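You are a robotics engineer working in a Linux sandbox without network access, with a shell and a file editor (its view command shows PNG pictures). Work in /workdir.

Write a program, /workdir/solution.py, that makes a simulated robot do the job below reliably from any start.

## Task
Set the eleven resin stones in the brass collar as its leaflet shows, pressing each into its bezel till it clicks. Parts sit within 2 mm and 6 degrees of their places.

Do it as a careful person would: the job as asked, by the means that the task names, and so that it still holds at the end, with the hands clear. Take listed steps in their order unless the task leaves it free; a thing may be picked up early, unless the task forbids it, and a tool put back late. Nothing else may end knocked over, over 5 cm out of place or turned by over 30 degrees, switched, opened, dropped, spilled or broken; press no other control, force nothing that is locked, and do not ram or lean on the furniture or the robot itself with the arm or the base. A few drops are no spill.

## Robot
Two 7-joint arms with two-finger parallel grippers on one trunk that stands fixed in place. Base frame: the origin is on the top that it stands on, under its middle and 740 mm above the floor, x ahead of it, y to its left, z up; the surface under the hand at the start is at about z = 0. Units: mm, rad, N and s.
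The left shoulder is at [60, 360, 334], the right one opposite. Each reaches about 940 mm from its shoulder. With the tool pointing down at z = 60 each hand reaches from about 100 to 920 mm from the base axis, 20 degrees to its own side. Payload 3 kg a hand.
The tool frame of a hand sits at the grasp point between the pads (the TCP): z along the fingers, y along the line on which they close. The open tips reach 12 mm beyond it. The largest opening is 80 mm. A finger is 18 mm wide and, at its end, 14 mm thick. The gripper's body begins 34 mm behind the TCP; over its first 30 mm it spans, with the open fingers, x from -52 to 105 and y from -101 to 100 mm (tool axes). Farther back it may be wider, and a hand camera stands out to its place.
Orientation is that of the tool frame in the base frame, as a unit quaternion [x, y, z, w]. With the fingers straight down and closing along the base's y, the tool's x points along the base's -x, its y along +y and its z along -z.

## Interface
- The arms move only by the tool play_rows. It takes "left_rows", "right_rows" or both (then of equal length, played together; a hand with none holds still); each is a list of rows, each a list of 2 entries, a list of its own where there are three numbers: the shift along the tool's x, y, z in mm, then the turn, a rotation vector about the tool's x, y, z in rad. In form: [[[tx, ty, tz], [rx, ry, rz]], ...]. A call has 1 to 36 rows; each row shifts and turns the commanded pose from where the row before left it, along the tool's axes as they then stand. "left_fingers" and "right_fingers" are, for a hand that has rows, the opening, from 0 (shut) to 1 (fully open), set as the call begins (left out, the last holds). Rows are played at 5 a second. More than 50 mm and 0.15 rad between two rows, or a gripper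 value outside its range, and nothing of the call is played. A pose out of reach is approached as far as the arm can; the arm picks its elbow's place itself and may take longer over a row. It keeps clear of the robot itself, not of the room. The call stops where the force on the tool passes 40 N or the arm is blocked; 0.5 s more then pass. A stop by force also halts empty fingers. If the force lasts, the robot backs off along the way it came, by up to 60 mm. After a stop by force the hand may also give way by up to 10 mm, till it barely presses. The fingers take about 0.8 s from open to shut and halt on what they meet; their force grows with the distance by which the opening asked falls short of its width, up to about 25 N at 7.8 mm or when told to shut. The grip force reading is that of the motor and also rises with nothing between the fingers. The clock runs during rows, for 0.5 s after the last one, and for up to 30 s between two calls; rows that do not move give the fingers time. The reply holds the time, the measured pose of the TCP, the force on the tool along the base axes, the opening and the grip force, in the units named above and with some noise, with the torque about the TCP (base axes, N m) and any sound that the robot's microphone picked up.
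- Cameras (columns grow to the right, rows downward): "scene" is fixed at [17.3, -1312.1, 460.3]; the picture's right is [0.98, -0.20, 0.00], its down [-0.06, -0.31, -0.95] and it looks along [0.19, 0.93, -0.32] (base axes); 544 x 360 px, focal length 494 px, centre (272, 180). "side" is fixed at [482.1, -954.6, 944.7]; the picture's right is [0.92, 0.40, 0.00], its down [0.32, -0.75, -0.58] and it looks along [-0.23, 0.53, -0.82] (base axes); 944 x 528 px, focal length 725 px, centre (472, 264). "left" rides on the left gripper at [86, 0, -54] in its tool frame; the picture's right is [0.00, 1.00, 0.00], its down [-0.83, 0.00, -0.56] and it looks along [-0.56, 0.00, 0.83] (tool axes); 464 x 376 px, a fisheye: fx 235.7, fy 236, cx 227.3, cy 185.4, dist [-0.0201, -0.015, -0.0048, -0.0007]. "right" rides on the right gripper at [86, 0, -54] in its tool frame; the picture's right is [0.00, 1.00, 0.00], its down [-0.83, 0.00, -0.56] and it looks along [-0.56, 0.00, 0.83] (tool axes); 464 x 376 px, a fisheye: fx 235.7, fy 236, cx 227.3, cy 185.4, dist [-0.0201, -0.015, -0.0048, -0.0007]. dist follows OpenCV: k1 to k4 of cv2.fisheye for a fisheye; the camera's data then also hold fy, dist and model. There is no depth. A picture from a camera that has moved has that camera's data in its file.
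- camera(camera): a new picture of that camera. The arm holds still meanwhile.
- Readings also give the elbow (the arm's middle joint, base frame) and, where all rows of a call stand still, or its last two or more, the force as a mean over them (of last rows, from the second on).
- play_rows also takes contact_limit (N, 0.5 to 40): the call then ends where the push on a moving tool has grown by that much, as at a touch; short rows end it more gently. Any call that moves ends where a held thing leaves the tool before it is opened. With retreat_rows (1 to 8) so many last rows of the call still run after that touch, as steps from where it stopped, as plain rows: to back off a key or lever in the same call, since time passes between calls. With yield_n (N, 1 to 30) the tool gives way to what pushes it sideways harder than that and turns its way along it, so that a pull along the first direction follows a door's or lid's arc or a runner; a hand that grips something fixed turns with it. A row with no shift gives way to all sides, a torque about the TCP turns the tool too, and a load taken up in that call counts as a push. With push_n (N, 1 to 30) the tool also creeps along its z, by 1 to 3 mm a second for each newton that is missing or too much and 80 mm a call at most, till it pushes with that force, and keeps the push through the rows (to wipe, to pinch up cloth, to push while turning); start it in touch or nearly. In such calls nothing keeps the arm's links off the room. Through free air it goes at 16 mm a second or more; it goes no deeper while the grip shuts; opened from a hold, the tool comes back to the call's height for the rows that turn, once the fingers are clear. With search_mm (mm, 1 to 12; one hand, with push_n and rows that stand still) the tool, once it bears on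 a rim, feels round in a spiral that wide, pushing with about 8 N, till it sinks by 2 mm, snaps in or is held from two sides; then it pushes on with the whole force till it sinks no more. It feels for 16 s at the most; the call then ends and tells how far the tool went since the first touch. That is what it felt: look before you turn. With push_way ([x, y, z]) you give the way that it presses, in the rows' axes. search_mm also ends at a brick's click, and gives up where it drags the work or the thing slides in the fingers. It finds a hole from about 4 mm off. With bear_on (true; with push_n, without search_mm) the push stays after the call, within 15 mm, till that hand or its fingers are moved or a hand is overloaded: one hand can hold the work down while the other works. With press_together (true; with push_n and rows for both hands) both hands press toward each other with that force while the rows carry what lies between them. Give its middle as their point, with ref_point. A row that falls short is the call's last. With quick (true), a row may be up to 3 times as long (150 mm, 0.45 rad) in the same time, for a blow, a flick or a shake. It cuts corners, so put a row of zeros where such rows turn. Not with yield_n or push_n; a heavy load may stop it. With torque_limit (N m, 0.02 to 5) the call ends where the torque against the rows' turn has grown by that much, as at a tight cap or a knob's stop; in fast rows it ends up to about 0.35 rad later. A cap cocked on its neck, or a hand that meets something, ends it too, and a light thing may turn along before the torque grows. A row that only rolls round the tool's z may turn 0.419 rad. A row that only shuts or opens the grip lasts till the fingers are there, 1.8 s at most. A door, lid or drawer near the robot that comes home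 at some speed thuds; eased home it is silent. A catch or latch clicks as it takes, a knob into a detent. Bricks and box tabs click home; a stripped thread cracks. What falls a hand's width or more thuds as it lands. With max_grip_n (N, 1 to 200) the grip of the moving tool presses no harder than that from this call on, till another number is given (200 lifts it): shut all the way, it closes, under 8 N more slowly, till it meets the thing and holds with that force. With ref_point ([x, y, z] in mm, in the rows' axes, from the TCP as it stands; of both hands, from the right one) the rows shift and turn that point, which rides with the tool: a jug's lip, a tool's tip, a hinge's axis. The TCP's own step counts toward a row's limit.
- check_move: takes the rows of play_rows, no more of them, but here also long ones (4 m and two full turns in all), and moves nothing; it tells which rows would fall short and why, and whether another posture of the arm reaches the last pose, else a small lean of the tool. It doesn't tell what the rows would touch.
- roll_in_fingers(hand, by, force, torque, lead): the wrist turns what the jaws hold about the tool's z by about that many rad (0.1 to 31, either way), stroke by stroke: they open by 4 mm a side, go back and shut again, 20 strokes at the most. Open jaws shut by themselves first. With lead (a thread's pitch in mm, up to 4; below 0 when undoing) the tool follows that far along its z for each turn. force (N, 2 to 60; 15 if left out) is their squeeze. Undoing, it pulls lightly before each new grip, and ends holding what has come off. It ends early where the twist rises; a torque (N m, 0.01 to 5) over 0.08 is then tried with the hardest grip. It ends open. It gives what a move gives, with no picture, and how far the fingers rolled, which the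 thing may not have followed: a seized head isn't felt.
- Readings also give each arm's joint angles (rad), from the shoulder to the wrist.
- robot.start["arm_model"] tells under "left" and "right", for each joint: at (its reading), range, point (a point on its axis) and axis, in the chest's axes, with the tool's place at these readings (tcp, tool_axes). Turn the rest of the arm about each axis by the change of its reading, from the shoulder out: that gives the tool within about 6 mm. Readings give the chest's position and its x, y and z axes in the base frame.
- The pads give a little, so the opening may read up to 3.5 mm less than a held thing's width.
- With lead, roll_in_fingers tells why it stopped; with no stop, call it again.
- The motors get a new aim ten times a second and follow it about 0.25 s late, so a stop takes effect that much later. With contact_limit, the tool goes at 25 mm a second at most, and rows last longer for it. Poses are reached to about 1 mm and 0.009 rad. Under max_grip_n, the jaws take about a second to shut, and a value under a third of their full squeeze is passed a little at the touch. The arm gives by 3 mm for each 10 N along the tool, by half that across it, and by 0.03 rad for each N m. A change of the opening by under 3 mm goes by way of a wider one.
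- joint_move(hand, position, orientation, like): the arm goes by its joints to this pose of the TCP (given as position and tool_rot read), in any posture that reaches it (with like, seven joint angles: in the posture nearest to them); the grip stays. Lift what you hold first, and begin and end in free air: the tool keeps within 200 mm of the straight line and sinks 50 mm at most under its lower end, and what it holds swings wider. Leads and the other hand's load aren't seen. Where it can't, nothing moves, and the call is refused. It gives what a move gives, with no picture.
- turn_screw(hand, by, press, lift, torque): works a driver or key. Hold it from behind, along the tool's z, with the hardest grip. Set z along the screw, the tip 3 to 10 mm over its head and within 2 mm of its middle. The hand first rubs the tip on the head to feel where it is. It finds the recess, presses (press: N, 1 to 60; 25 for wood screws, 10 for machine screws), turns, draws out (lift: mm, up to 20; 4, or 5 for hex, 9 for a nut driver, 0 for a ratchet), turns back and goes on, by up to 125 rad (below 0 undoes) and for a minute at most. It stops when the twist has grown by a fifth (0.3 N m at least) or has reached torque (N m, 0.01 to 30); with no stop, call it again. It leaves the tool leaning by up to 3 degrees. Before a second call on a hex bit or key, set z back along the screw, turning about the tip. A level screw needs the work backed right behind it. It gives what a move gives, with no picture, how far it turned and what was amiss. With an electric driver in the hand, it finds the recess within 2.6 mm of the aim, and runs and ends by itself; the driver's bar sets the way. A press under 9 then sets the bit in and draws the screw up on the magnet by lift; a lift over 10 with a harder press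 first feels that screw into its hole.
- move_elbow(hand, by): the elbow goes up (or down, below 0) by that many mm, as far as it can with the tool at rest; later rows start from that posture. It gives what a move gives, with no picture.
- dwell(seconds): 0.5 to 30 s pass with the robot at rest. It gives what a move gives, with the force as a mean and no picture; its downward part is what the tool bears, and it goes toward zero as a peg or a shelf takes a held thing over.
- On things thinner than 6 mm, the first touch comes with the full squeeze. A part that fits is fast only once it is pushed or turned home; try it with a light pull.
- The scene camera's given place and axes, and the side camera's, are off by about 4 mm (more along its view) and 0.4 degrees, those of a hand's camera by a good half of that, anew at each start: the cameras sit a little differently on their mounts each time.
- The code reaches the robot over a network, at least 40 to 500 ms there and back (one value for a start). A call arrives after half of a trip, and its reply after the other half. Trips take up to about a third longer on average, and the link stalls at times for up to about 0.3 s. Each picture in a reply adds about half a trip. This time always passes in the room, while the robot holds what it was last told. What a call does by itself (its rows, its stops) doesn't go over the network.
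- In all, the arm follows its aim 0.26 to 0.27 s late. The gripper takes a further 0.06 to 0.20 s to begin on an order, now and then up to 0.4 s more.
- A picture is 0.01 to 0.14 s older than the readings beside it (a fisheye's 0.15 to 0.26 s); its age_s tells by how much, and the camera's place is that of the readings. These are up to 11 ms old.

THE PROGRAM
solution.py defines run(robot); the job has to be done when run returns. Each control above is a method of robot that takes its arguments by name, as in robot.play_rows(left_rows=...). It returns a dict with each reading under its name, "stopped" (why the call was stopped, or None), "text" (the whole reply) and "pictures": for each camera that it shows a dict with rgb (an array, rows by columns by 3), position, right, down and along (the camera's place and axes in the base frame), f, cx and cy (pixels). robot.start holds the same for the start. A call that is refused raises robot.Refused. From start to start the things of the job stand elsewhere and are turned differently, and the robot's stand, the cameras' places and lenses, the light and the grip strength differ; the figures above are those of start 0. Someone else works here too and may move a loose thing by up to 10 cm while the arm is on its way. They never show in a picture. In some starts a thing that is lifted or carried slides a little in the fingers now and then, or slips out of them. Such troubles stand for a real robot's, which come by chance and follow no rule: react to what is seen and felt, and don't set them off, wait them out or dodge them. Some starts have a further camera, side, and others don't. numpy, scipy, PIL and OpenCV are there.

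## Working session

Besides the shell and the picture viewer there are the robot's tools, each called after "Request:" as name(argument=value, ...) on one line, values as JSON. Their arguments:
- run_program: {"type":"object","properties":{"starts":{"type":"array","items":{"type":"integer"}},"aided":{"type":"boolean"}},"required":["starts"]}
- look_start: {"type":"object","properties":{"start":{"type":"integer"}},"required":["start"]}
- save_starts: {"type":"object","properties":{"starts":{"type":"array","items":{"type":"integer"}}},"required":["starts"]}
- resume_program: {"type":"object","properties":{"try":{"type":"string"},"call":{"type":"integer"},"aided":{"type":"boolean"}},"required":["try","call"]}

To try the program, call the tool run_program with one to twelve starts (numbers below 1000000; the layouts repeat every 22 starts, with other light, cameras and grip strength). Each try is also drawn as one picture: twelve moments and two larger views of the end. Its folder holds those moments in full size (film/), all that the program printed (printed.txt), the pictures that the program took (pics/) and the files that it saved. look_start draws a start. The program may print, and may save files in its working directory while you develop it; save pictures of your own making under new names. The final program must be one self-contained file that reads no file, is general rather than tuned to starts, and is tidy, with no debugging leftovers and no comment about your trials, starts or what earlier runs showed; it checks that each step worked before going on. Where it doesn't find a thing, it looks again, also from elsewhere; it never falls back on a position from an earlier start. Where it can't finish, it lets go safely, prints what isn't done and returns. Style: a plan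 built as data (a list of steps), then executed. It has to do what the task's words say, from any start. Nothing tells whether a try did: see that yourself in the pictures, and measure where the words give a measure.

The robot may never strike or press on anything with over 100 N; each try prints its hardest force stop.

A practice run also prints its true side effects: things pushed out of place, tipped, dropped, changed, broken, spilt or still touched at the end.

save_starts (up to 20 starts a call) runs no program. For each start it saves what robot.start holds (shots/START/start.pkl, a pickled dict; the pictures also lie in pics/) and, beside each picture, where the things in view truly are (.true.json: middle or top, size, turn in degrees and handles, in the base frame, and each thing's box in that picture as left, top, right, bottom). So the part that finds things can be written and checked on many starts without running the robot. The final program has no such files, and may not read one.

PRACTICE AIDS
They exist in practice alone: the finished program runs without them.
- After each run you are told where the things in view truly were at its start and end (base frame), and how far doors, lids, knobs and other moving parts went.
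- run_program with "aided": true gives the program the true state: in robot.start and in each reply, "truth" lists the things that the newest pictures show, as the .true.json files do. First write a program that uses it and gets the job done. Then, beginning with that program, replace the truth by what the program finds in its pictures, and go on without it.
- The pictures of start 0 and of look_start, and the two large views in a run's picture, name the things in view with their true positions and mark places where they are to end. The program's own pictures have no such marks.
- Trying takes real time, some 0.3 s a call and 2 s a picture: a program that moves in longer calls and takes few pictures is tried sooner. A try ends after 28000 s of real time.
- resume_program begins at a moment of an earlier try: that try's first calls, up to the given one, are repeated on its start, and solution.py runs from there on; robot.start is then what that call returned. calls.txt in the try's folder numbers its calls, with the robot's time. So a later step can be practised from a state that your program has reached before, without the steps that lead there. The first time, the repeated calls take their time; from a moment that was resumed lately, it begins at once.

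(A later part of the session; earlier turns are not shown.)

Request:
run_program(starts=[400,401,402,403,404,405,406,407,408,409,410,411])

```text
start 400: the program ran to its end; ended at 843 s after 575 calls; force stops 0; side effects: none; picture: runs/052_start400/film.png
truly, at the start (base frame, mm): oval teal stone middle [414.0, -412.0, 6.0], turned -43.0 degrees; square orange stone middle [194.0, -132.0, 6.0], turned -57.0 degrees; square orange stone middle [309.0, -355.0, 6.0], turned -142.0 degrees; oval purple stone middle [400.0, -340.0, 6.0], turned -28.0 degrees; oval purple stone middle [110.0, -81.0, 6.0], turned -165.0 degrees; round red stone middle [162.0, -257.0, 6.0], turned -108.0 degrees; round red stone middle [252.0, -50.0, 6.0], turned -58.0 degrees; round blue stone middle [314.0, 0.0, 6.0], turned -88.0 degrees; round blue stone middle [285.0, -403.0, 6.0], turned -95.0 degrees; six-sided green stone middle [357.0, -5.0, 6.0], turned -99.0 degrees; six-sided green stone middle [394.0, 75.0, 6.0], turned -23.0 degrees; clasp tin middle [290.0, -585.0, 9.0], turned -90.0 degrees; teal bead vial middle [230.0, -585.0, 23.0], turned -90.0 degrees; purple bead vial middle [290.0, -645.0, 23.0], turned -90.0 degrees; collar leaflet middle [587.0, -249.0, 133.0], turned -89.0 degrees; white elastic reel middle [230.0, -645.0, 15.0], turned -90.0 degrees
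truly, at the end (base frame, mm): oval teal stone middle [301.0, -190.0, 30.0], turned 91.0 degrees; square orange stone middle [310.0, -153.0, 29.0], turned 0.0 degrees; square orange stone middle [311.0, -227.0, 29.0], turned -89.0 degrees; oval purple stone middle [333.0, -255.0, 30.0], turned -88.0 degrees; oval purple stone middle [331.0, -124.0, 30.0], turned -89.0 degrees; round red stone middle [364.0, -271.0, 30.0], turned -139.0 degrees; round red stone middle [362.0, -107.0, 30.0], turned -167.0 degrees; round blue stone middle [268.0, -169.0, 30.0], turned -130.0 degrees; round blue stone middle [269.0, -212.0, 30.0], turned -47.0 degrees; six-sided green stone middle [291.0, -255.0, 29.0], turned -29.0 degrees; six-sided green stone middle [289.0, -126.0, 29.0], turned -29.0 degrees; collar leaflet middle [587.0, -249.0, 133.0], turned -89.0 degrees; brass collar middle [357.0, -189.0, 23.0], turned -89.0 degrees; loom leaflet middle [614.0, 405.0, 133.0], turned -90.0 degrees; blue thread spool middle [475.0, 290.0, 18.0], turned -90.0 degrees; clasp tin middle [290.0, -585.0, 9.0], turned -90.0 degrees
All eleven stones are set.

start 401: the program ran to its end; ended at 729 s after 505 calls; force stops 0; side effects: none; picture: runs/052_start401/film.png
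truly, at the start (base frame, mm): oval teal stone middle [429.0, -580.0, 6.0], turned -32.0 degrees; square orange stone middle [293.0, -195.0, 6.0], turned -72.0 degrees; square orange stone middle [218.0, -504.0, 6.0], turned -154.0 degrees; oval purple stone middle [376.0, -543.0, 6.0], turned -37.0 degrees; oval purple stone middle [161.0, -197.0, 6.0], turned -129.0 degrees; round red stone middle [192.0, -596.0, 6.0], turned -106.0 degrees; round red stone middle [328.0, -229.0, 6.0], turned -98.0 degrees; round blue stone middle [156.0, -248.0, 6.0], turned -98.0 degrees; round blue stone middle [302.0, -605.0, 6.0], turned -117.0 degrees; six-sided green stone middle [407.0, -187.0, 6.0], turned -53.0 degrees; six-sided green stone middle [368.0, -246.0, 6.0], turned -26.0 degrees; blue thread spool middle [475.0, 90.0, 18.0], turned -90.0 degrees; comb bar middle [365.0, -50.0, 10.0], turned -90.0 degrees; collar leaflet middle [597.0, -374.0, 133.0], turned -87.0 degrees; warp roller middle [373.0, 10.0, 12.0], turned -90.0 degrees; brass collar middle [358.0, -390.0, 23.0], turned -90.0 degrees
truly, at the end (base frame, mm): oval teal stone middle [300.0, -392.0, 30.0], turned 91.0 degrees; square orange stone middle [310.0, -355.0, 29.0], turned -179.0 degrees; square orange stone middle [311.0, -428.0, 29.0], turned 92.0 degrees; oval purple stone middle [333.0, -457.0, 30.0], turned -89.0 degrees; oval purple stone middle [331.0, -325.0, 30.0], turned -88.0 degrees; round red stone middle [364.0, -472.0, 30.0], turned -83.0 degrees; round red stone middle [361.0, -309.0, 30.0], turned -133.0 degrees; round blue stone middle [269.0, -413.0, 30.0], turned -57.0 degrees; round blue stone middle [268.0, -371.0, 30.0], turned -71.0 degrees; six-sided green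 stone middle [288.0, -327.0, 29.0], turned -89.0 degrees; six-sided green stone middle [291.0, -457.0, 29.0], turned -90.0 degrees; brass collar middle [357.0, -391.0, 23.0], turned -89.0 degrees; collar leaflet middle [597.0, -374.0, 133.0], turned -87.0 degrees; loom leaflet middle [614.0, 205.0, 133.0], turned -90.0 degrees; comb bar middle [365.0, -50.0, 10.0], turned -90.0 degrees; white bead pot middle [475.0, 263.0, 16.0], turned -90.0 degrees
All eleven stones are set.

start 402: the program ran to its end; ended at 1032 s after 628 calls; force stops 0; side effects: none; picture: runs/052_start402/film.png
truly, at the start (base frame, mm): oval teal stone middle [362.0, -638.0, 6.0], turned -40.0 degrees; square orange stone middle [147.0, -230.0, 6.0], turned -84.0 degrees; square orange stone middle [309.0, -591.0, 6.0], turned -143.0 degrees; oval purple stone middle [334.0, -541.0, 6.0], turned -53.0 degrees; oval purple stone middle [248.0, -216.0, 6.0], turned -170.0 degrees; round red stone middle [205.0, -519.0, 6.0], turned -114.0 degrees; round red stone middle [402.0, -192.0, 6.0], turned -74.0 degrees; round blue stone middle [180.0, -349.0, 6.0], turned -100.0 degrees; round blue stone middle [179.0, -578.0, 6.0], turned -110.0 degrees; six-sided green stone middle [354.0, -236.0, 6.0], turned -63.0 degrees; six-sided green stone middle [290.0, -163.0, 6.0], turned -51.0 degrees; blue thread spool middle [475.0, 90.0, 18.0], turned -90.0 degrees; loom leaflet middle [614.0, 205.0, 133.0], turned -90.0 degrees; red bead pot middle [475.0, 147.0, 16.0], turned -90.0 degrees; warp roller middle [373.0, 10.0, 12.0], turned -90.0 degrees; comb bar middle [365.0, -50.0, 10.0], turned -90.0 degrees
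truly, at the end (base frame, mm): oval teal stone middle [301.0, -391.0, 30.0], turned -89.0 degrees; square orange stone middle [312.0, -427.0, 29.0], turned -179.0 degrees; square orange stone middle [311.0, -354.0, 29.0], turned -90.0 degrees; oval purple stone middle [334.0, -456.0, 30.0], turned 92.0 degrees; oval purple stone middle [332.0, -325.0, 30.0], turned 90.0 degrees; round red stone middle [364.0, -472.0, 30.0], turned -122.0 degrees; round red stone middle [363.0, -308.0, 30.0], turned -110.0 degrees; round blue stone middle [269.0, -412.0, 30.0], turned 96.0 degrees; round blue stone middle [269.0, -370.0, 30.0], turned -52.0 degrees; six-sided green stone middle [290.0, -326.0, 29.0], turned -29.0 degrees; six-sided green stone middle [291.0, -456.0, 29.0], turned -89.0 degrees; brass collar middle [358.0, -390.0, 23.0], turned -89.0 degrees; collar leaflet middle [591.0, -424.0, 133.0], turned -92.0 degrees; loom leaflet middle [614.0, 205.0, 133.0], turned -90.0 degrees; comb bar middle [365.0, -50.0, 10.0], turned -90.0 degrees; white bead pot middle [475.0, 263.0, 16.0], turned -90.0 degrees
set the left orange stone: the orange stone slipped out of the fingers
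set the right orange stone: stopped in row 9 (right hand): the held thing left the tool; the commanded pose is now the measured one
set the left purple stone: the left purple stone went in askew
All eleven stones are set.

start 403: the program ran to its end; ended at 815 s after 512 calls; force stops 0; side effects: none; picture: runs/052_start403/film.png
truly, at the start (base frame, mm): oval teal stone middle [415.0, -643.0, 6.0], turned -43.0 degrees; square orange stone middle [135.0, -258.0, 6.0], turned -39.0 degrees; square orange stone middle [173.0, -549.0, 6.0], turned -137.0 degrees; oval purple stone middle [362.0, -595.0, 6.0], turned -31.0 degrees; oval purple stone middle [200.0, -201.0, 6.0], turned -148.0 degrees; round red stone middle [254.0, -524.0, 6.0], turned -120.0 degrees; round red stone middle [242.0, -205.0, 6.0], turned -126.0 degrees; round blue stone middle [216.0, -257.0, 6.0], turned -80.0 degrees; round blue stone middle [215.0, -602.0, 6.0], turned -126.0 degrees; six-sided green stone middle [371.0, -210.0, 6.0], turned -92.0 degrees; six-sided green stone middle [423.0, -211.0, 6.0], turned -17.0 degrees; blue thread spool middle [475.0, 90.0, 18.0], turned -90.0 degrees; loom leaflet middle [614.0, 205.0, 133.0], turned -90.0 degrees; warp roller middle [373.0, 10.0, 12.0], turned -90.0 degrees; red bead pot middle [475.0, 147.0, 16.0], turned -90.0 degrees; comb bar middle [365.0, -50.0, 10.0], turned -90.0 degrees
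truly, at the end (base frame, mm): oval teal stone middle [300.0, -392.0, 30.0], turned -90.0 degrees; square orange stone middle [310.0, -355.0, 29.0], turned -89.0 degrees; square orange stone middle [311.0, -428.0, 29.0], turned -179.0 degrees; oval purple stone middle [333.0, -457.0, 30.0], turned 90.0 degrees; oval purple stone middle [331.0, -325.0, 30.0], turned 90.0 degrees; round red stone middle [364.0, -472.0, 30.0], turned -64.0 degrees; round red stone middle [361.0, -309.0, 30.0], turned -175.0 degrees; round blue stone middle [268.0, -371.0, 30.0], turned -76.0 degrees; round blue stone middle [269.0, -414.0, 30.0], turned -86.0 degrees; six-sided green stone middle [288.0, -327.0, 29.0], turned -149.0 degrees; six-sided green stone middle [291.0, -457.0, 29.0], turned 31.0 degrees; brass collar middle [357.0, -391.0, 23.0], turned -89.0 degrees; collar leaflet middle [599.0, -368.0, 133.0], turned -92.0 degrees; loom leaflet middle [614.0, 205.0, 133.0], turned -90.0 degrees; comb bar middle [365.0, -50.0, 10.0], turned -90.0 degrees; white bead pot middle [475.0, 263.0, 16.0], turned -90.0 degrees
All eleven stones are set.

start 404: the program ran to its end; ended at 1003 s after 622 calls; force stops 0; side effects: none; picture: runs/052_start404/film.png
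truly, at the start (base frame, mm): oval teal stone middle [277.0, -625.0, 6.0], turned -56.0 degrees; square orange stone middle [148.0, -276.0, 6.0], turned -76.0 degrees; square orange stone middle [310.0, -580.0, 6.0], turned -109.0 degrees; oval purple stone middle [278.0, -538.0, 6.0], turned -12.0 degrees; oval purple stone middle [364.0, -245.0, 6.0], turned -114.0 degrees; round red stone middle [214.0, -462.0, 6.0], turned -93.0 degrees; round red stone middle [321.0, -235.0, 6.0], turned -106.0 degrees; round blue stone middle [185.0, -333.0, 6.0], turned -86.0 degrees; round blue stone middle [186.0, -575.0, 6.0], turned -80.0 degrees; six-sided green stone middle [394.0, -180.0, 6.0], turned -42.0 degrees; six-sided green stone middle [180.0, -193.0, 6.0], turned -52.0 degrees; vial stopper middle [95.0, -814.0, 9.0], turned 90.0 degrees; orange bead vial middle [170.0, -785.0, 23.0], turned -90.0 degrees; green bead vial middle [170.0, -845.0, 23.0], turned -90.0 degrees; vial stopper middle [95.0, -870.0, 9.0], turned 90.0 degrees; teal bead vial middle [230.0, -785.0, 23.0], turned -90.0 degrees
truly, at the end (base frame, mm): oval teal stone middle [301.0, -388.0, 30.0], turned -91.0 degrees; square orange stone middle [311.0, -352.0, 29.0], turned -90.0 degrees; square orange stone middle [311.0, -425.0, 29.0], turned 180.0 degrees; oval purple stone middle [332.0, -454.0, 30.0], turned 90.0 degrees; oval purple stone middle [334.0, -323.0, 30.0], turned -91.0 degrees; round red stone middle [362.0, -471.0, 30.0], turned -114.0 degrees; round red stone middle [364.0, -307.0, 30.0], turned -178.0 degrees; round blue stone middle [269.0, -367.0, 30.0], turned -132.0 degrees; round blue stone middle [269.0, -409.0, 30.0], turned -30.0 degrees; six-sided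 green stone middle [289.0, -453.0, 29.0], turned -31.0 degrees; six-sided green stone middle [291.0, -323.0, 29.0], turned -150.0 degrees; brass collar middle [358.0, -389.0, 23.0], turned -91.0 degrees; collar leaflet middle [589.0, -404.0, 133.0], turned -88.0 degrees; loom leaflet middle [614.0, 205.0, 133.0], turned -90.0 degrees; comb bar middle [365.0, -50.0, 10.0], turned -90.0 degrees; white bead pot middle [475.0, 263.0, 16.0], turned -90.0 degrees
All eleven stones are set.

start 405: the program ran to its end; ended at 815 s after 528 calls; force stops 0; side effects: none; picture: runs/052_start405/film.png
truly, at the start (base frame, mm): oval teal stone middle [162.0, -613.0, 6.0], turned 15.0 degrees; square orange stone middle [180.0, -284.0, 6.0], turned -88.0 degrees; square orange stone middle [177.0, -541.0, 6.0], turned -145.0 degrees; oval purple stone middle [357.0, -580.0, 6.0], turned -66.0 degrees; oval purple stone middle [168.0, -203.0, 6.0], turned -114.0 degrees; round red stone middle [311.0, -558.0, 6.0], turned -58.0 degrees; round red stone middle [228.0, -137.0, 6.0], turned -112.0 degrees; round blue stone middle [216.0, -326.0, 6.0], turned -59.0 degrees; round blue stone middle [284.0, -645.0, 6.0], turned -112.0 degrees; six-sided green stone middle [369.0, -223.0, 6.0], turned -85.0 degrees; six-sided green stone middle [394.0, -178.0, 6.0], turned -66.0 degrees; collar leaflet middle [590.0, -374.0, 133.0], turned -87.0 degrees; blue thread spool middle [475.0, 90.0, 18.0], turned -90.0 degrees; loom leaflet middle [614.0, 205.0, 133.0], turned -90.0 degrees; brass collar middle [358.0, -390.0, 23.0], turned -90.0 degrees; warp roller middle [373.0, 10.0, 12.0], turned -90.0 degrees
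truly, at the end (base frame, mm): oval teal stone middle [301.0, -389.0, 30.0], turned 89.0 degrees; square orange stone middle [312.0, -352.0, 29.0], turned -90.0 degrees; square orange stone middle [311.0, -426.0, 29.0], turned 180.0 degrees; oval purple stone middle [332.0, -455.0, 30.0], turned -90.0 degrees; oval purple stone middle [334.0, -324.0, 30.0], turned -92.0 degrees; round red stone middle [363.0, -472.0, 30.0], turned -59.0 degrees; round red stone middle [364.0, -308.0, 30.0], turned 154.0 degrees; round blue stone middle [269.0, -367.0, 30.0], turned -41.0 degrees; round blue stone middle [269.0, -410.0, 30.0], turned -41.0 degrees; six-sided green stone middle [290.0, -454.0, 29.0], turned -91.0 degrees; six-sided green stone middle [291.0, -324.0, 29.0], turned -151.0 degrees; brass collar middle [358.0, -390.0, 23.0], turned -91.0 degrees; collar leaflet middle [590.0, -374.0, 133.0], turned -87.0 degrees; loom leaflet middle [614.0, 205.0, 133.0], turned -90.0 degrees; comb bar middle [365.0, -50.0, 10.0], turned -90.0 degrees; white bead pot middle [475.0, 263.0, 16.0], turned -90.0 degrees
All eleven stones are set.

start 406: the program ran to its end; ended at 741 s after 508 calls; force stops 0; side effects: none; picture: runs/052_start406/film.png
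truly, at the start (base frame, mm): oval teal stone middle [349.0, -643.0, 6.0], turned -56.0 degrees; square orange stone middle [225.0, -207.0, 6.0], turned -73.0 degrees; square orange stone middle [176.0, -531.0, 6.0], turned -138.0 degrees; oval purple stone middle [350.0, -527.0, 6.0], turned -41.0 degrees; oval purple stone middle [154.0, -223.0, 6.0], turned -141.0 degrees; round red stone middle [310.0, -550.0, 6.0], turned -93.0 degrees; round red stone middle [360.0, -185.0, 6.0], turned -91.0 degrees; round blue stone middle [344.0, -224.0, 6.0], turned -128.0 degrees; round blue stone middle [300.0, -612.0, 6.0], turned -124.0 degrees; six-sided green stone middle [422.0, -208.0, 6.0], turned -65.0 degrees; six-sided green stone middle [296.0, -146.0, 6.0], turned -34.0 degrees; collar leaflet middle [592.0, -439.0, 133.0], turned -89.0 degrees; loom leaflet middle [614.0, 205.0, 133.0], turned -90.0 degrees; brass collar middle [358.0, -390.0, 23.0], turned -90.0 degrees; blue thread spool middle [475.0, 90.0, 18.0], turned -90.0 degrees; red bead pot middle [475.0, 147.0, 16.0], turned -90.0 degrees
truly, at the end (base frame, mm): oval teal stone middle [302.0, -391.0, 30.0], turned -90.0 degrees; square orange stone middle [312.0, -354.0, 29.0], turned -91.0 degrees; square orange stone middle [312.0, -428.0, 29.0], turned -179.0 degrees; oval purple stone middle [334.0, -457.0, 30.0], turned -90.0 degrees; oval purple stone middle [334.0, -325.0, 30.0], turned 89.0 degrees; round red stone middle [364.0, -473.0, 30.0], turned -96.0 degrees; round red stone middle [364.0, -309.0, 30.0], turned -133.0 degrees; round blue stone middle [270.0, -370.0, 30.0], turned -150.0 degrees; round blue stone middle [270.0, -412.0, 30.0], turned -87.0 degrees; six-sided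 green stone middle [291.0, -456.0, 29.0], turned -29.0 degrees; six-sided green stone middle [291.0, -326.0, 29.0], turned -151.0 degrees; brass collar middle [359.0, -391.0, 23.0], turned -90.0 degrees; collar leaflet middle [592.0, -439.0, 133.0], turned -89.0 degrees; loom leaflet middle [614.0, 205.0, 133.0], turned -90.0 degrees; comb bar middle [365.0, -50.0, 10.0], turned -90.0 degrees; white bead pot middle [475.0, 263.0, 16.0], turned -90.0 degrees
set the right orange stone: the orange stone slipped out of the fingers
All eleven stones are set.

start 407: the program ran to its end; ended at 638 s after 429 calls; force stops 0; side effects: none; picture: runs/052_start407/film.png
truly, at the start (base frame, mm): oval teal stone middle [336.0, -634.0, 6.0], turned -40.0 degrees; square orange stone middle [298.0, -160.0, 6.0], turned -37.0 degrees; square orange stone middle [308.0, -546.0, 6.0], turned -94.0 degrees; oval purple stone middle [265.0, -569.0, 6.0], turned -66.0 degrees; oval purple stone middle [288.0, -218.0, 6.0], turned -125.0 degrees; round red stone middle [209.0, -528.0, 6.0], turned -96.0 degrees; round red stone middle [411.0, -148.0, 6.0], turned -105.0 degrees; round blue stone middle [340.0, -209.0, 6.0], turned -65.0 degrees; round blue stone middle [136.0, -546.0, 6.0], turned -81.0 degrees; six-sided green stone middle [413.0, -192.0, 6.0], turned -71.0 degrees; six-sided green stone middle [160.0, -215.0, 6.0], turned -52.0 degrees; loom leaflet middle [614.0, 205.0, 133.0], turned -90.0 degrees; blue thread spool middle [475.0, 90.0, 18.0], turned -90.0 degrees; brass collar middle [358.0, -390.0, 23.0], turned -90.0 degrees; collar leaflet middle [592.0, -382.0, 133.0], turned -89.0 degrees; red bead pot middle [475.0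, 147.0, 16.0], turned -90.0 degrees
truly, at the end (base frame, mm): oval teal stone middle [302.0, -389.0, 30.0], turned -90.0 degrees; square orange stone middle [312.0, -352.0, 29.0], turned -90.0 degrees; square orange stone middle [312.0, -426.0, 29.0], turned -89.0 degrees; oval purple stone middle [334.0, -455.0, 30.0], turned -90.0 degrees; oval purple stone middle [334.0, -324.0, 30.0], turned -90.0 degrees; round red stone middle [364.0, -471.0, 30.0], turned -106.0 degrees; round red stone middle [364.0, -307.0, 30.0], turned -83.0 degrees; round blue stone middle [270.0, -368.0, 30.0], turned -97.0 degrees; round blue stone middle [270.0, -411.0, 30.0], turned -22.0 degrees; six-sided green stone middle [291.0, -324.0, 29.0], turned -90.0 degrees; six-sided green stone middle [291.0, -454.0, 29.0], turned -91.0 degrees; brass collar middle [359.0, -389.0, 23.0], turned -90.0 degrees; collar leaflet middle [592.0, -382.0, 133.0], turned -89.0 degrees; loom leaflet middle [614.0, 205.0, 133.0], turned -90.0 degrees; comb bar middle [365.0, -50.0, 10.0], turned -90.0 degrees; white bead pot middle [475.0, 263.0, 16.0], turned -90.0 degrees
set the middle teal stone: the fingers met something beside the teal stone
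All eleven stones are set.

start 408: the program ran to its end; ended at 875 s after 604 calls; force stops 0; side effects: none; picture: runs/052_start408/film.png
truly, at the start (base frame, mm): oval teal stone middle [178.0, -612.0, 6.0], turned -9.0 degrees; square orange stone middle [177.0, -351.0, 6.0], turned -55.0 degrees; square orange stone middle [216.0, -497.0, 6.0], turned -163.0 degrees; oval purple stone middle [348.0, -559.0, 6.0], turned -60.0 degrees; oval purple stone middle [116.0, -207.0, 6.0], turned -154.0 degrees; round red stone middle [159.0, -537.0, 6.0], turned -73.0 degrees; round red stone middle [470.0, -174.0, 6.0], turned -110.0 degrees; round blue stone middle [319.0, -204.0, 6.0], turned -87.0 degrees; round blue stone middle [305.0, -657.0, 6.0], turned -100.0 degrees; six-sided green stone middle [363.0, -240.0, 6.0], turned -76.0 degrees; six-sided green stone middle [278.0, -172.0, 6.0], turned -18.0 degrees; blue thread spool middle [475.0, 90.0, 18.0], turned -90.0 degrees; vial stopper middle [95.0, -814.0, 9.0], turned 90.0 degrees; orange bead vial middle [170.0, -785.0, 23.0], turned -90.0 degrees; green bead vial middle [170.0, -845.0, 23.0], turned -90.0 degrees; loom leaflet middle [614.0, 205.0, 133.0], turned -90.0 degrees
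truly, at the end (base frame, mm): oval teal stone middle [301.0, -390.0, 30.0], turned 89.0 degrees; square orange stone middle [312.0, -353.0, 29.0], turned -91.0 degrees; square orange stone middle [311.0, -426.0, 29.0], turned -179.0 degrees; oval purple stone middle [334.0, -324.0, 30.0], turned -91.0 degrees; oval purple stone middle [333.0, -455.0, 30.0], turned 89.0 degrees; round red stone middle [363.0, -472.0, 30.0], turned -49.0 degrees; round red stone middle [364.0, -308.0, 30.0], turned -122.0 degrees; round blue stone middle [269.0, -368.0, 30.0], turned -118.0 degrees; round blue stone middle [269.0, -411.0, 30.0], turned -156.0 degrees; six-sided green stone middle [290.0, -454.0, 29.0], turned -151.0 degrees; six-sided green stone middle [291.0, -325.0, 29.0], turned -91.0 degrees; brass collar middle [358.0, -390.0, 23.0], turned -90.0 degrees; collar leaflet middle [604.0, -365.0, 133.0], turned -89.0 degrees; loom leaflet middle [614.0, 205.0, 133.0], turned -90.0 degrees; comb bar middle [365.0, -50.0, 10.0], turned -90.0 degrees; white bead pot middle [475.0, 263.0, 16.0], turned -90.0 degrees
set the middle teal stone: the fingers shut to 0 mm on the teal stone
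All eleven stones are set.

start 409: the program ran to its end; ended at 703 s after 494 calls; force stops 0; side effects: none; picture: runs/052_start409/film.png
truly, at the start (base frame, mm): oval teal stone middle [309.0, -614.0, 6.0], turned -46.0 degrees; square orange stone middle [286.0, -188.0, 6.0], turned -80.0 degrees; square orange stone middle [177.0, -517.0, 6.0], turned -124.0 degrees; oval purple stone middle [403.0, -579.0, 6.0], turned -73.0 degrees; oval purple stone middle [293.0, -115.0, 6.0], turned -149.0 degrees; round red stone middle [148.0, -433.0, 6.0], turned -95.0 degrees; round red stone middle [243.0, -165.0, 6.0], turned -69.0 degrees; round blue stone middle [322.0, -235.0, 6.0], turned -123.0 degrees; round blue stone middle [251.0, -623.0, 6.0], turned -103.0 degrees; six-sided green stone middle [374.0, -225.0, 6.0], turned -88.0 degrees; six-sided green stone middle [172.0, -227.0, 6.0], turned -19.0 degrees; collar leaflet middle [600.0, -352.0, 133.0], turned -93.0 degrees; brass collar middle [358.0, -390.0, 23.0], turned -90.0 degrees; blue thread spool middle [475.0, 90.0, 18.0], turned -90.0 degrees; comb bar middle [365.0, -50.0, 10.0], turned -90.0 degrees; loom leaflet middle [614.0, 205.0, 133.0], turned -90.0 degrees
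truly, at the end (base frame, mm): oval teal stone middle [302.0, -390.0, 30.0], turned -90.0 degrees; square orange stone middle [312.0, -353.0, 29.0], turned -90.0 degrees; square orange stone middle [312.0, -426.0, 29.0], turned 180.0 degrees; oval purple stone middle [334.0, -455.0, 30.0], turned -90.0 degrees; oval purple stone middle [333.0, -324.0, 30.0], turned -90.0 degrees; round red stone middle [364.0, -471.0, 30.0], turned -83.0 degrees; round red stone middle [364.0, -308.0, 30.0], turned -128.0 degrees; round blue stone middle [269.0, -368.0, 30.0], turned 177.0 degrees; round blue stone middle [270.0, -411.0, 30.0], turned -51.0 degrees; six-sided green stone middle [291.0, -325.0, 29.0], turned -150.0 degrees; six-sided green stone middle [291.0, -454.0, 29.0], turned -30.0 degrees; brass collar middle [358.0, -389.0, 23.0], turned -90.0 degrees; collar leaflet middle [600.0, -352.0, 133.0], turned -93.0 degrees; loom leaflet middle [614.0, 205.0, 133.0], turned -90.0 degrees; comb bar middle [365.0, -50.0, 10.0], turned -90.0 degrees; white bead pot middle [475.0, 263.0, 16.0], turned -90.0 degrees
All eleven stones are set.

start 410: the program ran to its end; ended at 889 s after 704 calls; force stops 0; side effects: stone on the floor; picture: runs/052_start410/film.png
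truly, at the start (base frame, mm): oval teal stone middle [313.0, -642.0, 6.0], turned -4.0 degrees; square orange stone middle [156.0, -206.0, 6.0], turned -92.0 degrees; square orange stone middle [283.0, -575.0, 6.0], turned -114.0 degrees; oval purple stone middle [352.0, -556.0, 6.0], turned -59.0 degrees; oval purple stone middle [215.0, -177.0, 6.0], turned -135.0 degrees; round red stone middle [221.0, -485.0, 6.0], turned -75.0 degrees; round red stone middle [429.0, -132.0, 6.0], turned -96.0 degrees; round blue stone middle [275.0, -201.0, 6.0], turned -99.0 degrees; round blue stone middle [248.0, -645.0, 6.0], turned -75.0 degrees; six-sided green stone middle [422.0, -194.0, 6.0], turned -101.0 degrees; six-sided green stone middle [178.0, -247.0, 6.0], turned -79.0 degrees; blue thread spool middle [475.0, 90.0, 18.0], turned -90.0 degrees; brass collar middle [358.0, -390.0, 23.0], turned -90.0 degrees; comb bar middle [365.0, -50.0, 10.0], turned -90.0 degrees; warp roller middle [373.0, 10.0, 12.0], turned -90.0 degrees; collar leaflet middle [603.0, -412.0, 133.0], turned -92.0 degrees
truly, at the end (base frame, mm): oval teal stone middle [301.0, -390.0, 30.0], turned 90.0 degrees; square orange stone middle [311.0, -353.0, 29.0], turned 179.0 degrees; square orange stone middle [311.0, -427.0, 29.0], turned 179.0 degrees; oval purple stone middle [332.0, -456.0, 30.0], turned -89.0 degrees; oval purple stone middle [333.0, -324.0, 30.0], turned 90.0 degrees; round red stone middle [-44.0, -940.0, -732.0], turned -21.0 degrees; round red stone middle [364.0, -308.0, 30.0], turned 141.0 degrees; round blue stone middle [275.0, -201.0, 6.0], turned -99.0 degrees; round blue stone middle [248.0, -645.0, 6.0], turned -75.0 degrees; six-sided green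 stone middle [422.0, -194.0, 6.0], turned -101.0 degrees; six-sided green stone middle [381.0, -635.0, 6.0], turned -80.0 degrees; brass collar middle [357.0, -390.0, 23.0], turned -90.0 degrees; collar leaflet middle [603.0, -412.0, 133.0], turned -92.0 degrees; loom leaflet middle [614.0, 205.0, 133.0], turned -90.0 degrees; comb bar middle [365.0, -50.0, 10.0], turned -90.0 degrees; white bead pot middle [475.0, 263.0, 16.0], turned -90.0 degrees
set the left red stone: stopped in row 8 (right hand): the held thing left the tool; the commanded pose is now the measured one
set the right red stone: stopped in row 7 (right hand): the held thing left the tool; the commanded pose is now the measured one
look round: stones not in sight: red
set the right red stone: no red stone is in sight
look round: stones not in sight: red
set the right red stone: no red stone is in sight
look round: stones not in sight: red
set the right red stone: no red stone is in sight
look round: stones not in sight: red
set the right red stone: no red stone is in sight
look round: stones not in sight: red
set the right red stone: no red stone is in sight
look round: stones not in sight: red
set the right red stone: no red stone is in sight
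look round: stones not in sight: red
Not done: set the right red stone; set the left blue stone; set the right blue stone; set the left green stone; set the right green stone; check the collar

start 411: the program ran to its end; ended at 851 s after 549 calls; force stops 0; side effects: none; picture: runs/052_start411/film.png
truly, at the start (base frame, mm): oval teal stone middle [161.0, -603.0, 6.0], turned -42.0 degrees; square orange stone middle [141.0, -225.0, 6.0], turned -45.0 degrees; square orange stone middle [301.0, -570.0, 6.0], turned -142.0 degrees; oval purple stone middle [362.0, -560.0, 6.0], turned -35.0 degrees; oval purple stone middle [197.0, -177.0, 6.0], turned -129.0 degrees; round red stone middle [221.0, -521.0, 6.0], turned -127.0 degrees; round red stone middle [257.0, -187.0, 6.0], turned -71.0 degrees; round blue stone middle [167.0, -337.0, 6.0], turned -88.0 degrees; round blue stone middle [270.0, -624.0, 6.0], turned -117.0 degrees; six-sided green stone middle [394.0, -252.0, 6.0], turned -90.0 degrees; six-sided green stone middle [352.0, -206.0, 6.0], turned -19.0 degrees; blue thread spool middle [475.0, 90.0, 18.0], turned -90.0 degrees; comb bar middle [365.0, -50.0, 10.0], turned -90.0 degrees; warp roller middle [373.0, 10.0, 12.0], turned -90.0 degrees; vial stopper middle [95.0, -814.0, 9.0], turned 90.0 degrees; orange bead vial middle [170.0, -785.0, 23.0], turned -90.0 degrees
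truly, at the end (base frame, mm): oval teal stone middle [301.0, -392.0, 30.0], turned 90.0 degrees; square orange stone middle [310.0, -355.0, 29.0], turned -89.0 degrees; square orange stone middle [311.0, -428.0, 29.0], turned -179.0 degrees; oval purple stone middle [333.0, -457.0, 30.0], turned -89.0 degrees; oval purple stone middle [332.0, -326.0, 30.0], turned -90.0 degrees; round red stone middle [364.0, -473.0, 30.0], turned -170.0 degrees; round red stone middle [362.0, -309.0, 30.0], turned -118.0 degrees; round blue stone middle [269.0, -413.0, 30.0], turned -68.0 degrees; round blue stone middle [268.0, -371.0, 30.0], turned -57.0 degrees; six-sided green stone middle [291.0, -457.0, 29.0], turned -150.0 degrees; six-sided green stone middle [289.0, -327.0, 29.0], turned -89.0 degrees; brass collar middle [357.0, -391.0, 23.0], turned -89.0 degrees; collar leaflet middle [583.0, -419.0, 133.0], turned -89.0 degrees; loom leaflet middle [614.0, 205.0, 133.0], turned -90.0 degrees; comb bar middle [365.0, -50.0, 10.0], turned -90.0 degrees; white bead pot middle [475.0, 263.0, 16.0], turned -90.0 degrees
All eleven stones are set.
```

```bash
cd /workdir; grep -B7 -A6 "^SETBACK stopped in row 7" runs/052_start410/log.txt | sed 's/Q\[[^]]*\]//' | cut -c1-210; echo; grep -B5 -A4 "^SETBACK stopped in row 8" runs/052_start410/log.txt | sed 's/Q\[[^]]*\]//' | cut -c1-210; echo 407; grep -B9 -A1 "^SETBACK" runs/052_start407/log.txt | sed 's/Q\[[^]]*\]//' | cut -c1-200; echo 408;  grep -B9 "^SETBACK" runs/052_start408/log.txt | sed 's/Q\[[^]]*\]//' | cut -c1-200; grep -A40 "^SETBACK" runs/052_start408/log.txt | grep -m2 -o "te\[[^]]*\]"
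```

```text
look red [ 208.3 -472.6    1.4] -4.77 1.00
WAY Grip(turn=np.float64(-10.0), pitch=30, lean=1.0, play=4.0, height=3.8, lowest=0.0, least_margin=2)
  #326 rows=3 t505 [ 216.6 -475.5   33.9  -15.    30.     0. ] F[ 0.   0.1 -0.1] g23.9 q3 -0.2  
  #327 rows=9 contact_limit=5 t508 [ 208.2 -473.3   21.1  -14.5   30.     0. ] F[-0.4 -0.1  0.9] g23.9 q3 -0.2  
  #328 rows=4 fingers=0.0 t510 [ 208.3 -473.3   21.1  -14.5   30.     0. ] F[0.  0.  0.1] g13.8 q3 -0.2  
  #329 rows=6 t511 [ 233.7 -479.    67.   -14.5   29.9    0. ] F[0.3 0.4 0. ] g13.8 q3 -0.2  
  #331 rows=11 t514 [ 300.4 -475.    66.6  -22.7   29.9   -0.2] F[ 0.   0.7 -0.5] g0.2 q3 -0.1  stopped in row 7 (right hand): the held thing left the tool; the commanded pose is now the measured one
SETBACK stopped in row 7 (right hand): the held thing left the tool; the commanded pose is now the measured one
  #332 rows=4 fingers=0.05 t516 [ 299.9 -475.3   66.6  -23.    30.    -0.3] F[-0.1 -0.2 -0.2] g4.2 q3 -0.1  heard: thud, thud
  #334 rows=9 t518 [ 364.8 -559.4  206.9   -0.    24.8    0. ] F[-0.2 -0.2  0.5] g4.2 q3 -0.2  
  #335 rows=1 t519 [ 364.8 -559.3  206.8   -0.    24.8    0. ] F[-0.1  0.1  0.1] g4.2 q3 -0.2  
  #336 picture 48
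saw ['bl[ 246.3 -645.8]3/1.00', 'gr[ 379.3 -635.7]10/1.00'] of 4
  #338 rows=8 t522 [ 354.8 -390.2  204.3    0.1   25.2    0.1] F[-0.4  0.5 -0.2] g4.2 q3 0.0  

  #279 rows=9 contact_limit=5 t442 [ 337.1 -226.3   20.8   23.    24.7   -0.3] F[ 0.6  0.3 -0.7] g24.2 q3 0.2  
  #280 rows=2 t443 [ 339.4 -225.5   19.1   23.    25.1    0. ] F[ 0.2 -0.5  0.4] g24.2 q3 0.2  
  #281 rows=4 fingers=0.0 t445 [ 339.4 -225.5   19.1   23.    25.1    0. ] F[ 0.  -0.1  0.1] g14.2 q3 0.2  
  #282 rows=6 t447 [ 359.4 -217.1   66.7   23.    25.1    0. ] F[ 0.7 -0.3 -0.7] g14.2 q3 0.3  
  #284 rows=8 t450 [ 360.1 -303.8   65.6   -8.4   25.     0.4] F[ 0.1 -2.1 -0.3] g0.0 q3 0.2  stopped in row 8 (right hand): the held thing left the tool; the commanded pose is now the measured one
SETBACK stopped in row 8 (right hand): the held thing left the tool; the commanded pose is now the measured one
  #285 rows=4 fingers=0.05 t451 [ 360.1 -303.5   65.5   -8.4   25.     0.4] F[-0.1 -0.3 -0.1] g4.0 q3 0.2  
  #287 rows=12 t455 [ 364.8 -559.7  206.8   -0.2   25.    -0.2] F[-0.1 -0.5  0.3] g4.0 q3 -0.2  
  #288 rows=1 t456 [ 364.9 -559.6  206.8   -0.3   25.    -0.2] F[-0.1 -0.5  0.3] g4.0 q3 -0.2  
  #289 picture 41
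407
  #67 rows=14 fingers=0.37 t99 [ 347.8 -619.    65.6   49.3   25.1   -0.1] F[0.1 0.2 0. ] g29.7 q3 -0.4  
  #68 rows=1 t100 [ 347.8 -619.    65.6   49.3   25.1   -0.1] F[ 0.3  0.1 -0.4] g29.7 q3 -0.4  
  #69 picture 12
saw ['pu90[ 264.1 -570.9]30/0.85'] of 11
look teal [ 402.7 -639.6    1.3] 29.47 0.65
  #71 rows=20 fingers=0.47 t107 [ 402.  -640.4   63.9  -60.7   -0.2   -0. ] F[ 0.  -0.1 -0.1] g37.8 q3 -0.3  
WAY Grip(turn=np.float64(-90.0), pitch=0, lean=1.0, play=4.0, height=3.0, lowest=0.0, least_margin=2)
  #72 rows=2 t108 [ 403.1 -639.4   29.7  -60.5   -0.1    0.1] F[-0.3 -0.2  0.1] g37.8 q3 -0.2  
  #73 rows=8 contact_limit=5 t110 [ 402.7 -639.5   21.7  -60.5   -0.1    0.1] F[-0.9  0.2 -0.3] g37.8 q3 -0.2  stopped in row 7 (right hand): the force on the tool changed by as much as was asked; the
SETBACK the fingers met something beside the teal stone
  #74 rows=4 fingers=0.52 t112 [ 402.7 -639.5   21.7  -60.5   -0.1    0.1] F[0.1 0.2 0. ] g41.8 q3 -0.2  
408
  #168 rows=1 t273 [ 171.5 -666.4   75.6  -93.5   25.    -0.1] F[0.1 0.1 0.1] g29.5 q3 -0.6  
  #169 picture 25
above teal [ 176.  -612.     1.3] 81.21 1.00
  #171 rows=5 fingers=0.37 t275 [ 174.6 -633.5   67.6  -98.9   25.    -0.1] F[ 0.3  0.1 -0.5] g29.5 q3 -0.6  
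  #172 rows=3 t276 [ 174.4 -615.3   32.8  -98.9   25.    -0.1] F[-0.7 -0.2  0. ] g29.5 q3 -0.5  
  #173 rows=2 t277 [ 175.2 -619.    33.7  -98.9   25.    -0.1] F[ 0.9  0.1 -0.6] g29.5 q3 -0.5  
  #174 rows=2 t278 [ 175.4 -617.6   33.8  -98.4   25.3    0.2] F[-0.9 -0.5  0.4] g29.5 q3 -0.5  
  #175 rows=9 contact_limit=5 t280 [ 176.5 -611.5   19.6  -98.8   25.    -0. ] F[-0.2  0.6  0.2] g29.5 q3 -0.5  
  #176 rows=4 fingers=0.0 t282 [ 176.5 -611.5   19.6  -98.8   25.    -0. ] F[-0.2  0.1 -0.2] g0.1 q3 -0.5  
SETBACK the fingers shut to 0 mm on the teal stone
te[ 250.1 -653.6]
te[ 250.  -653.5]
```

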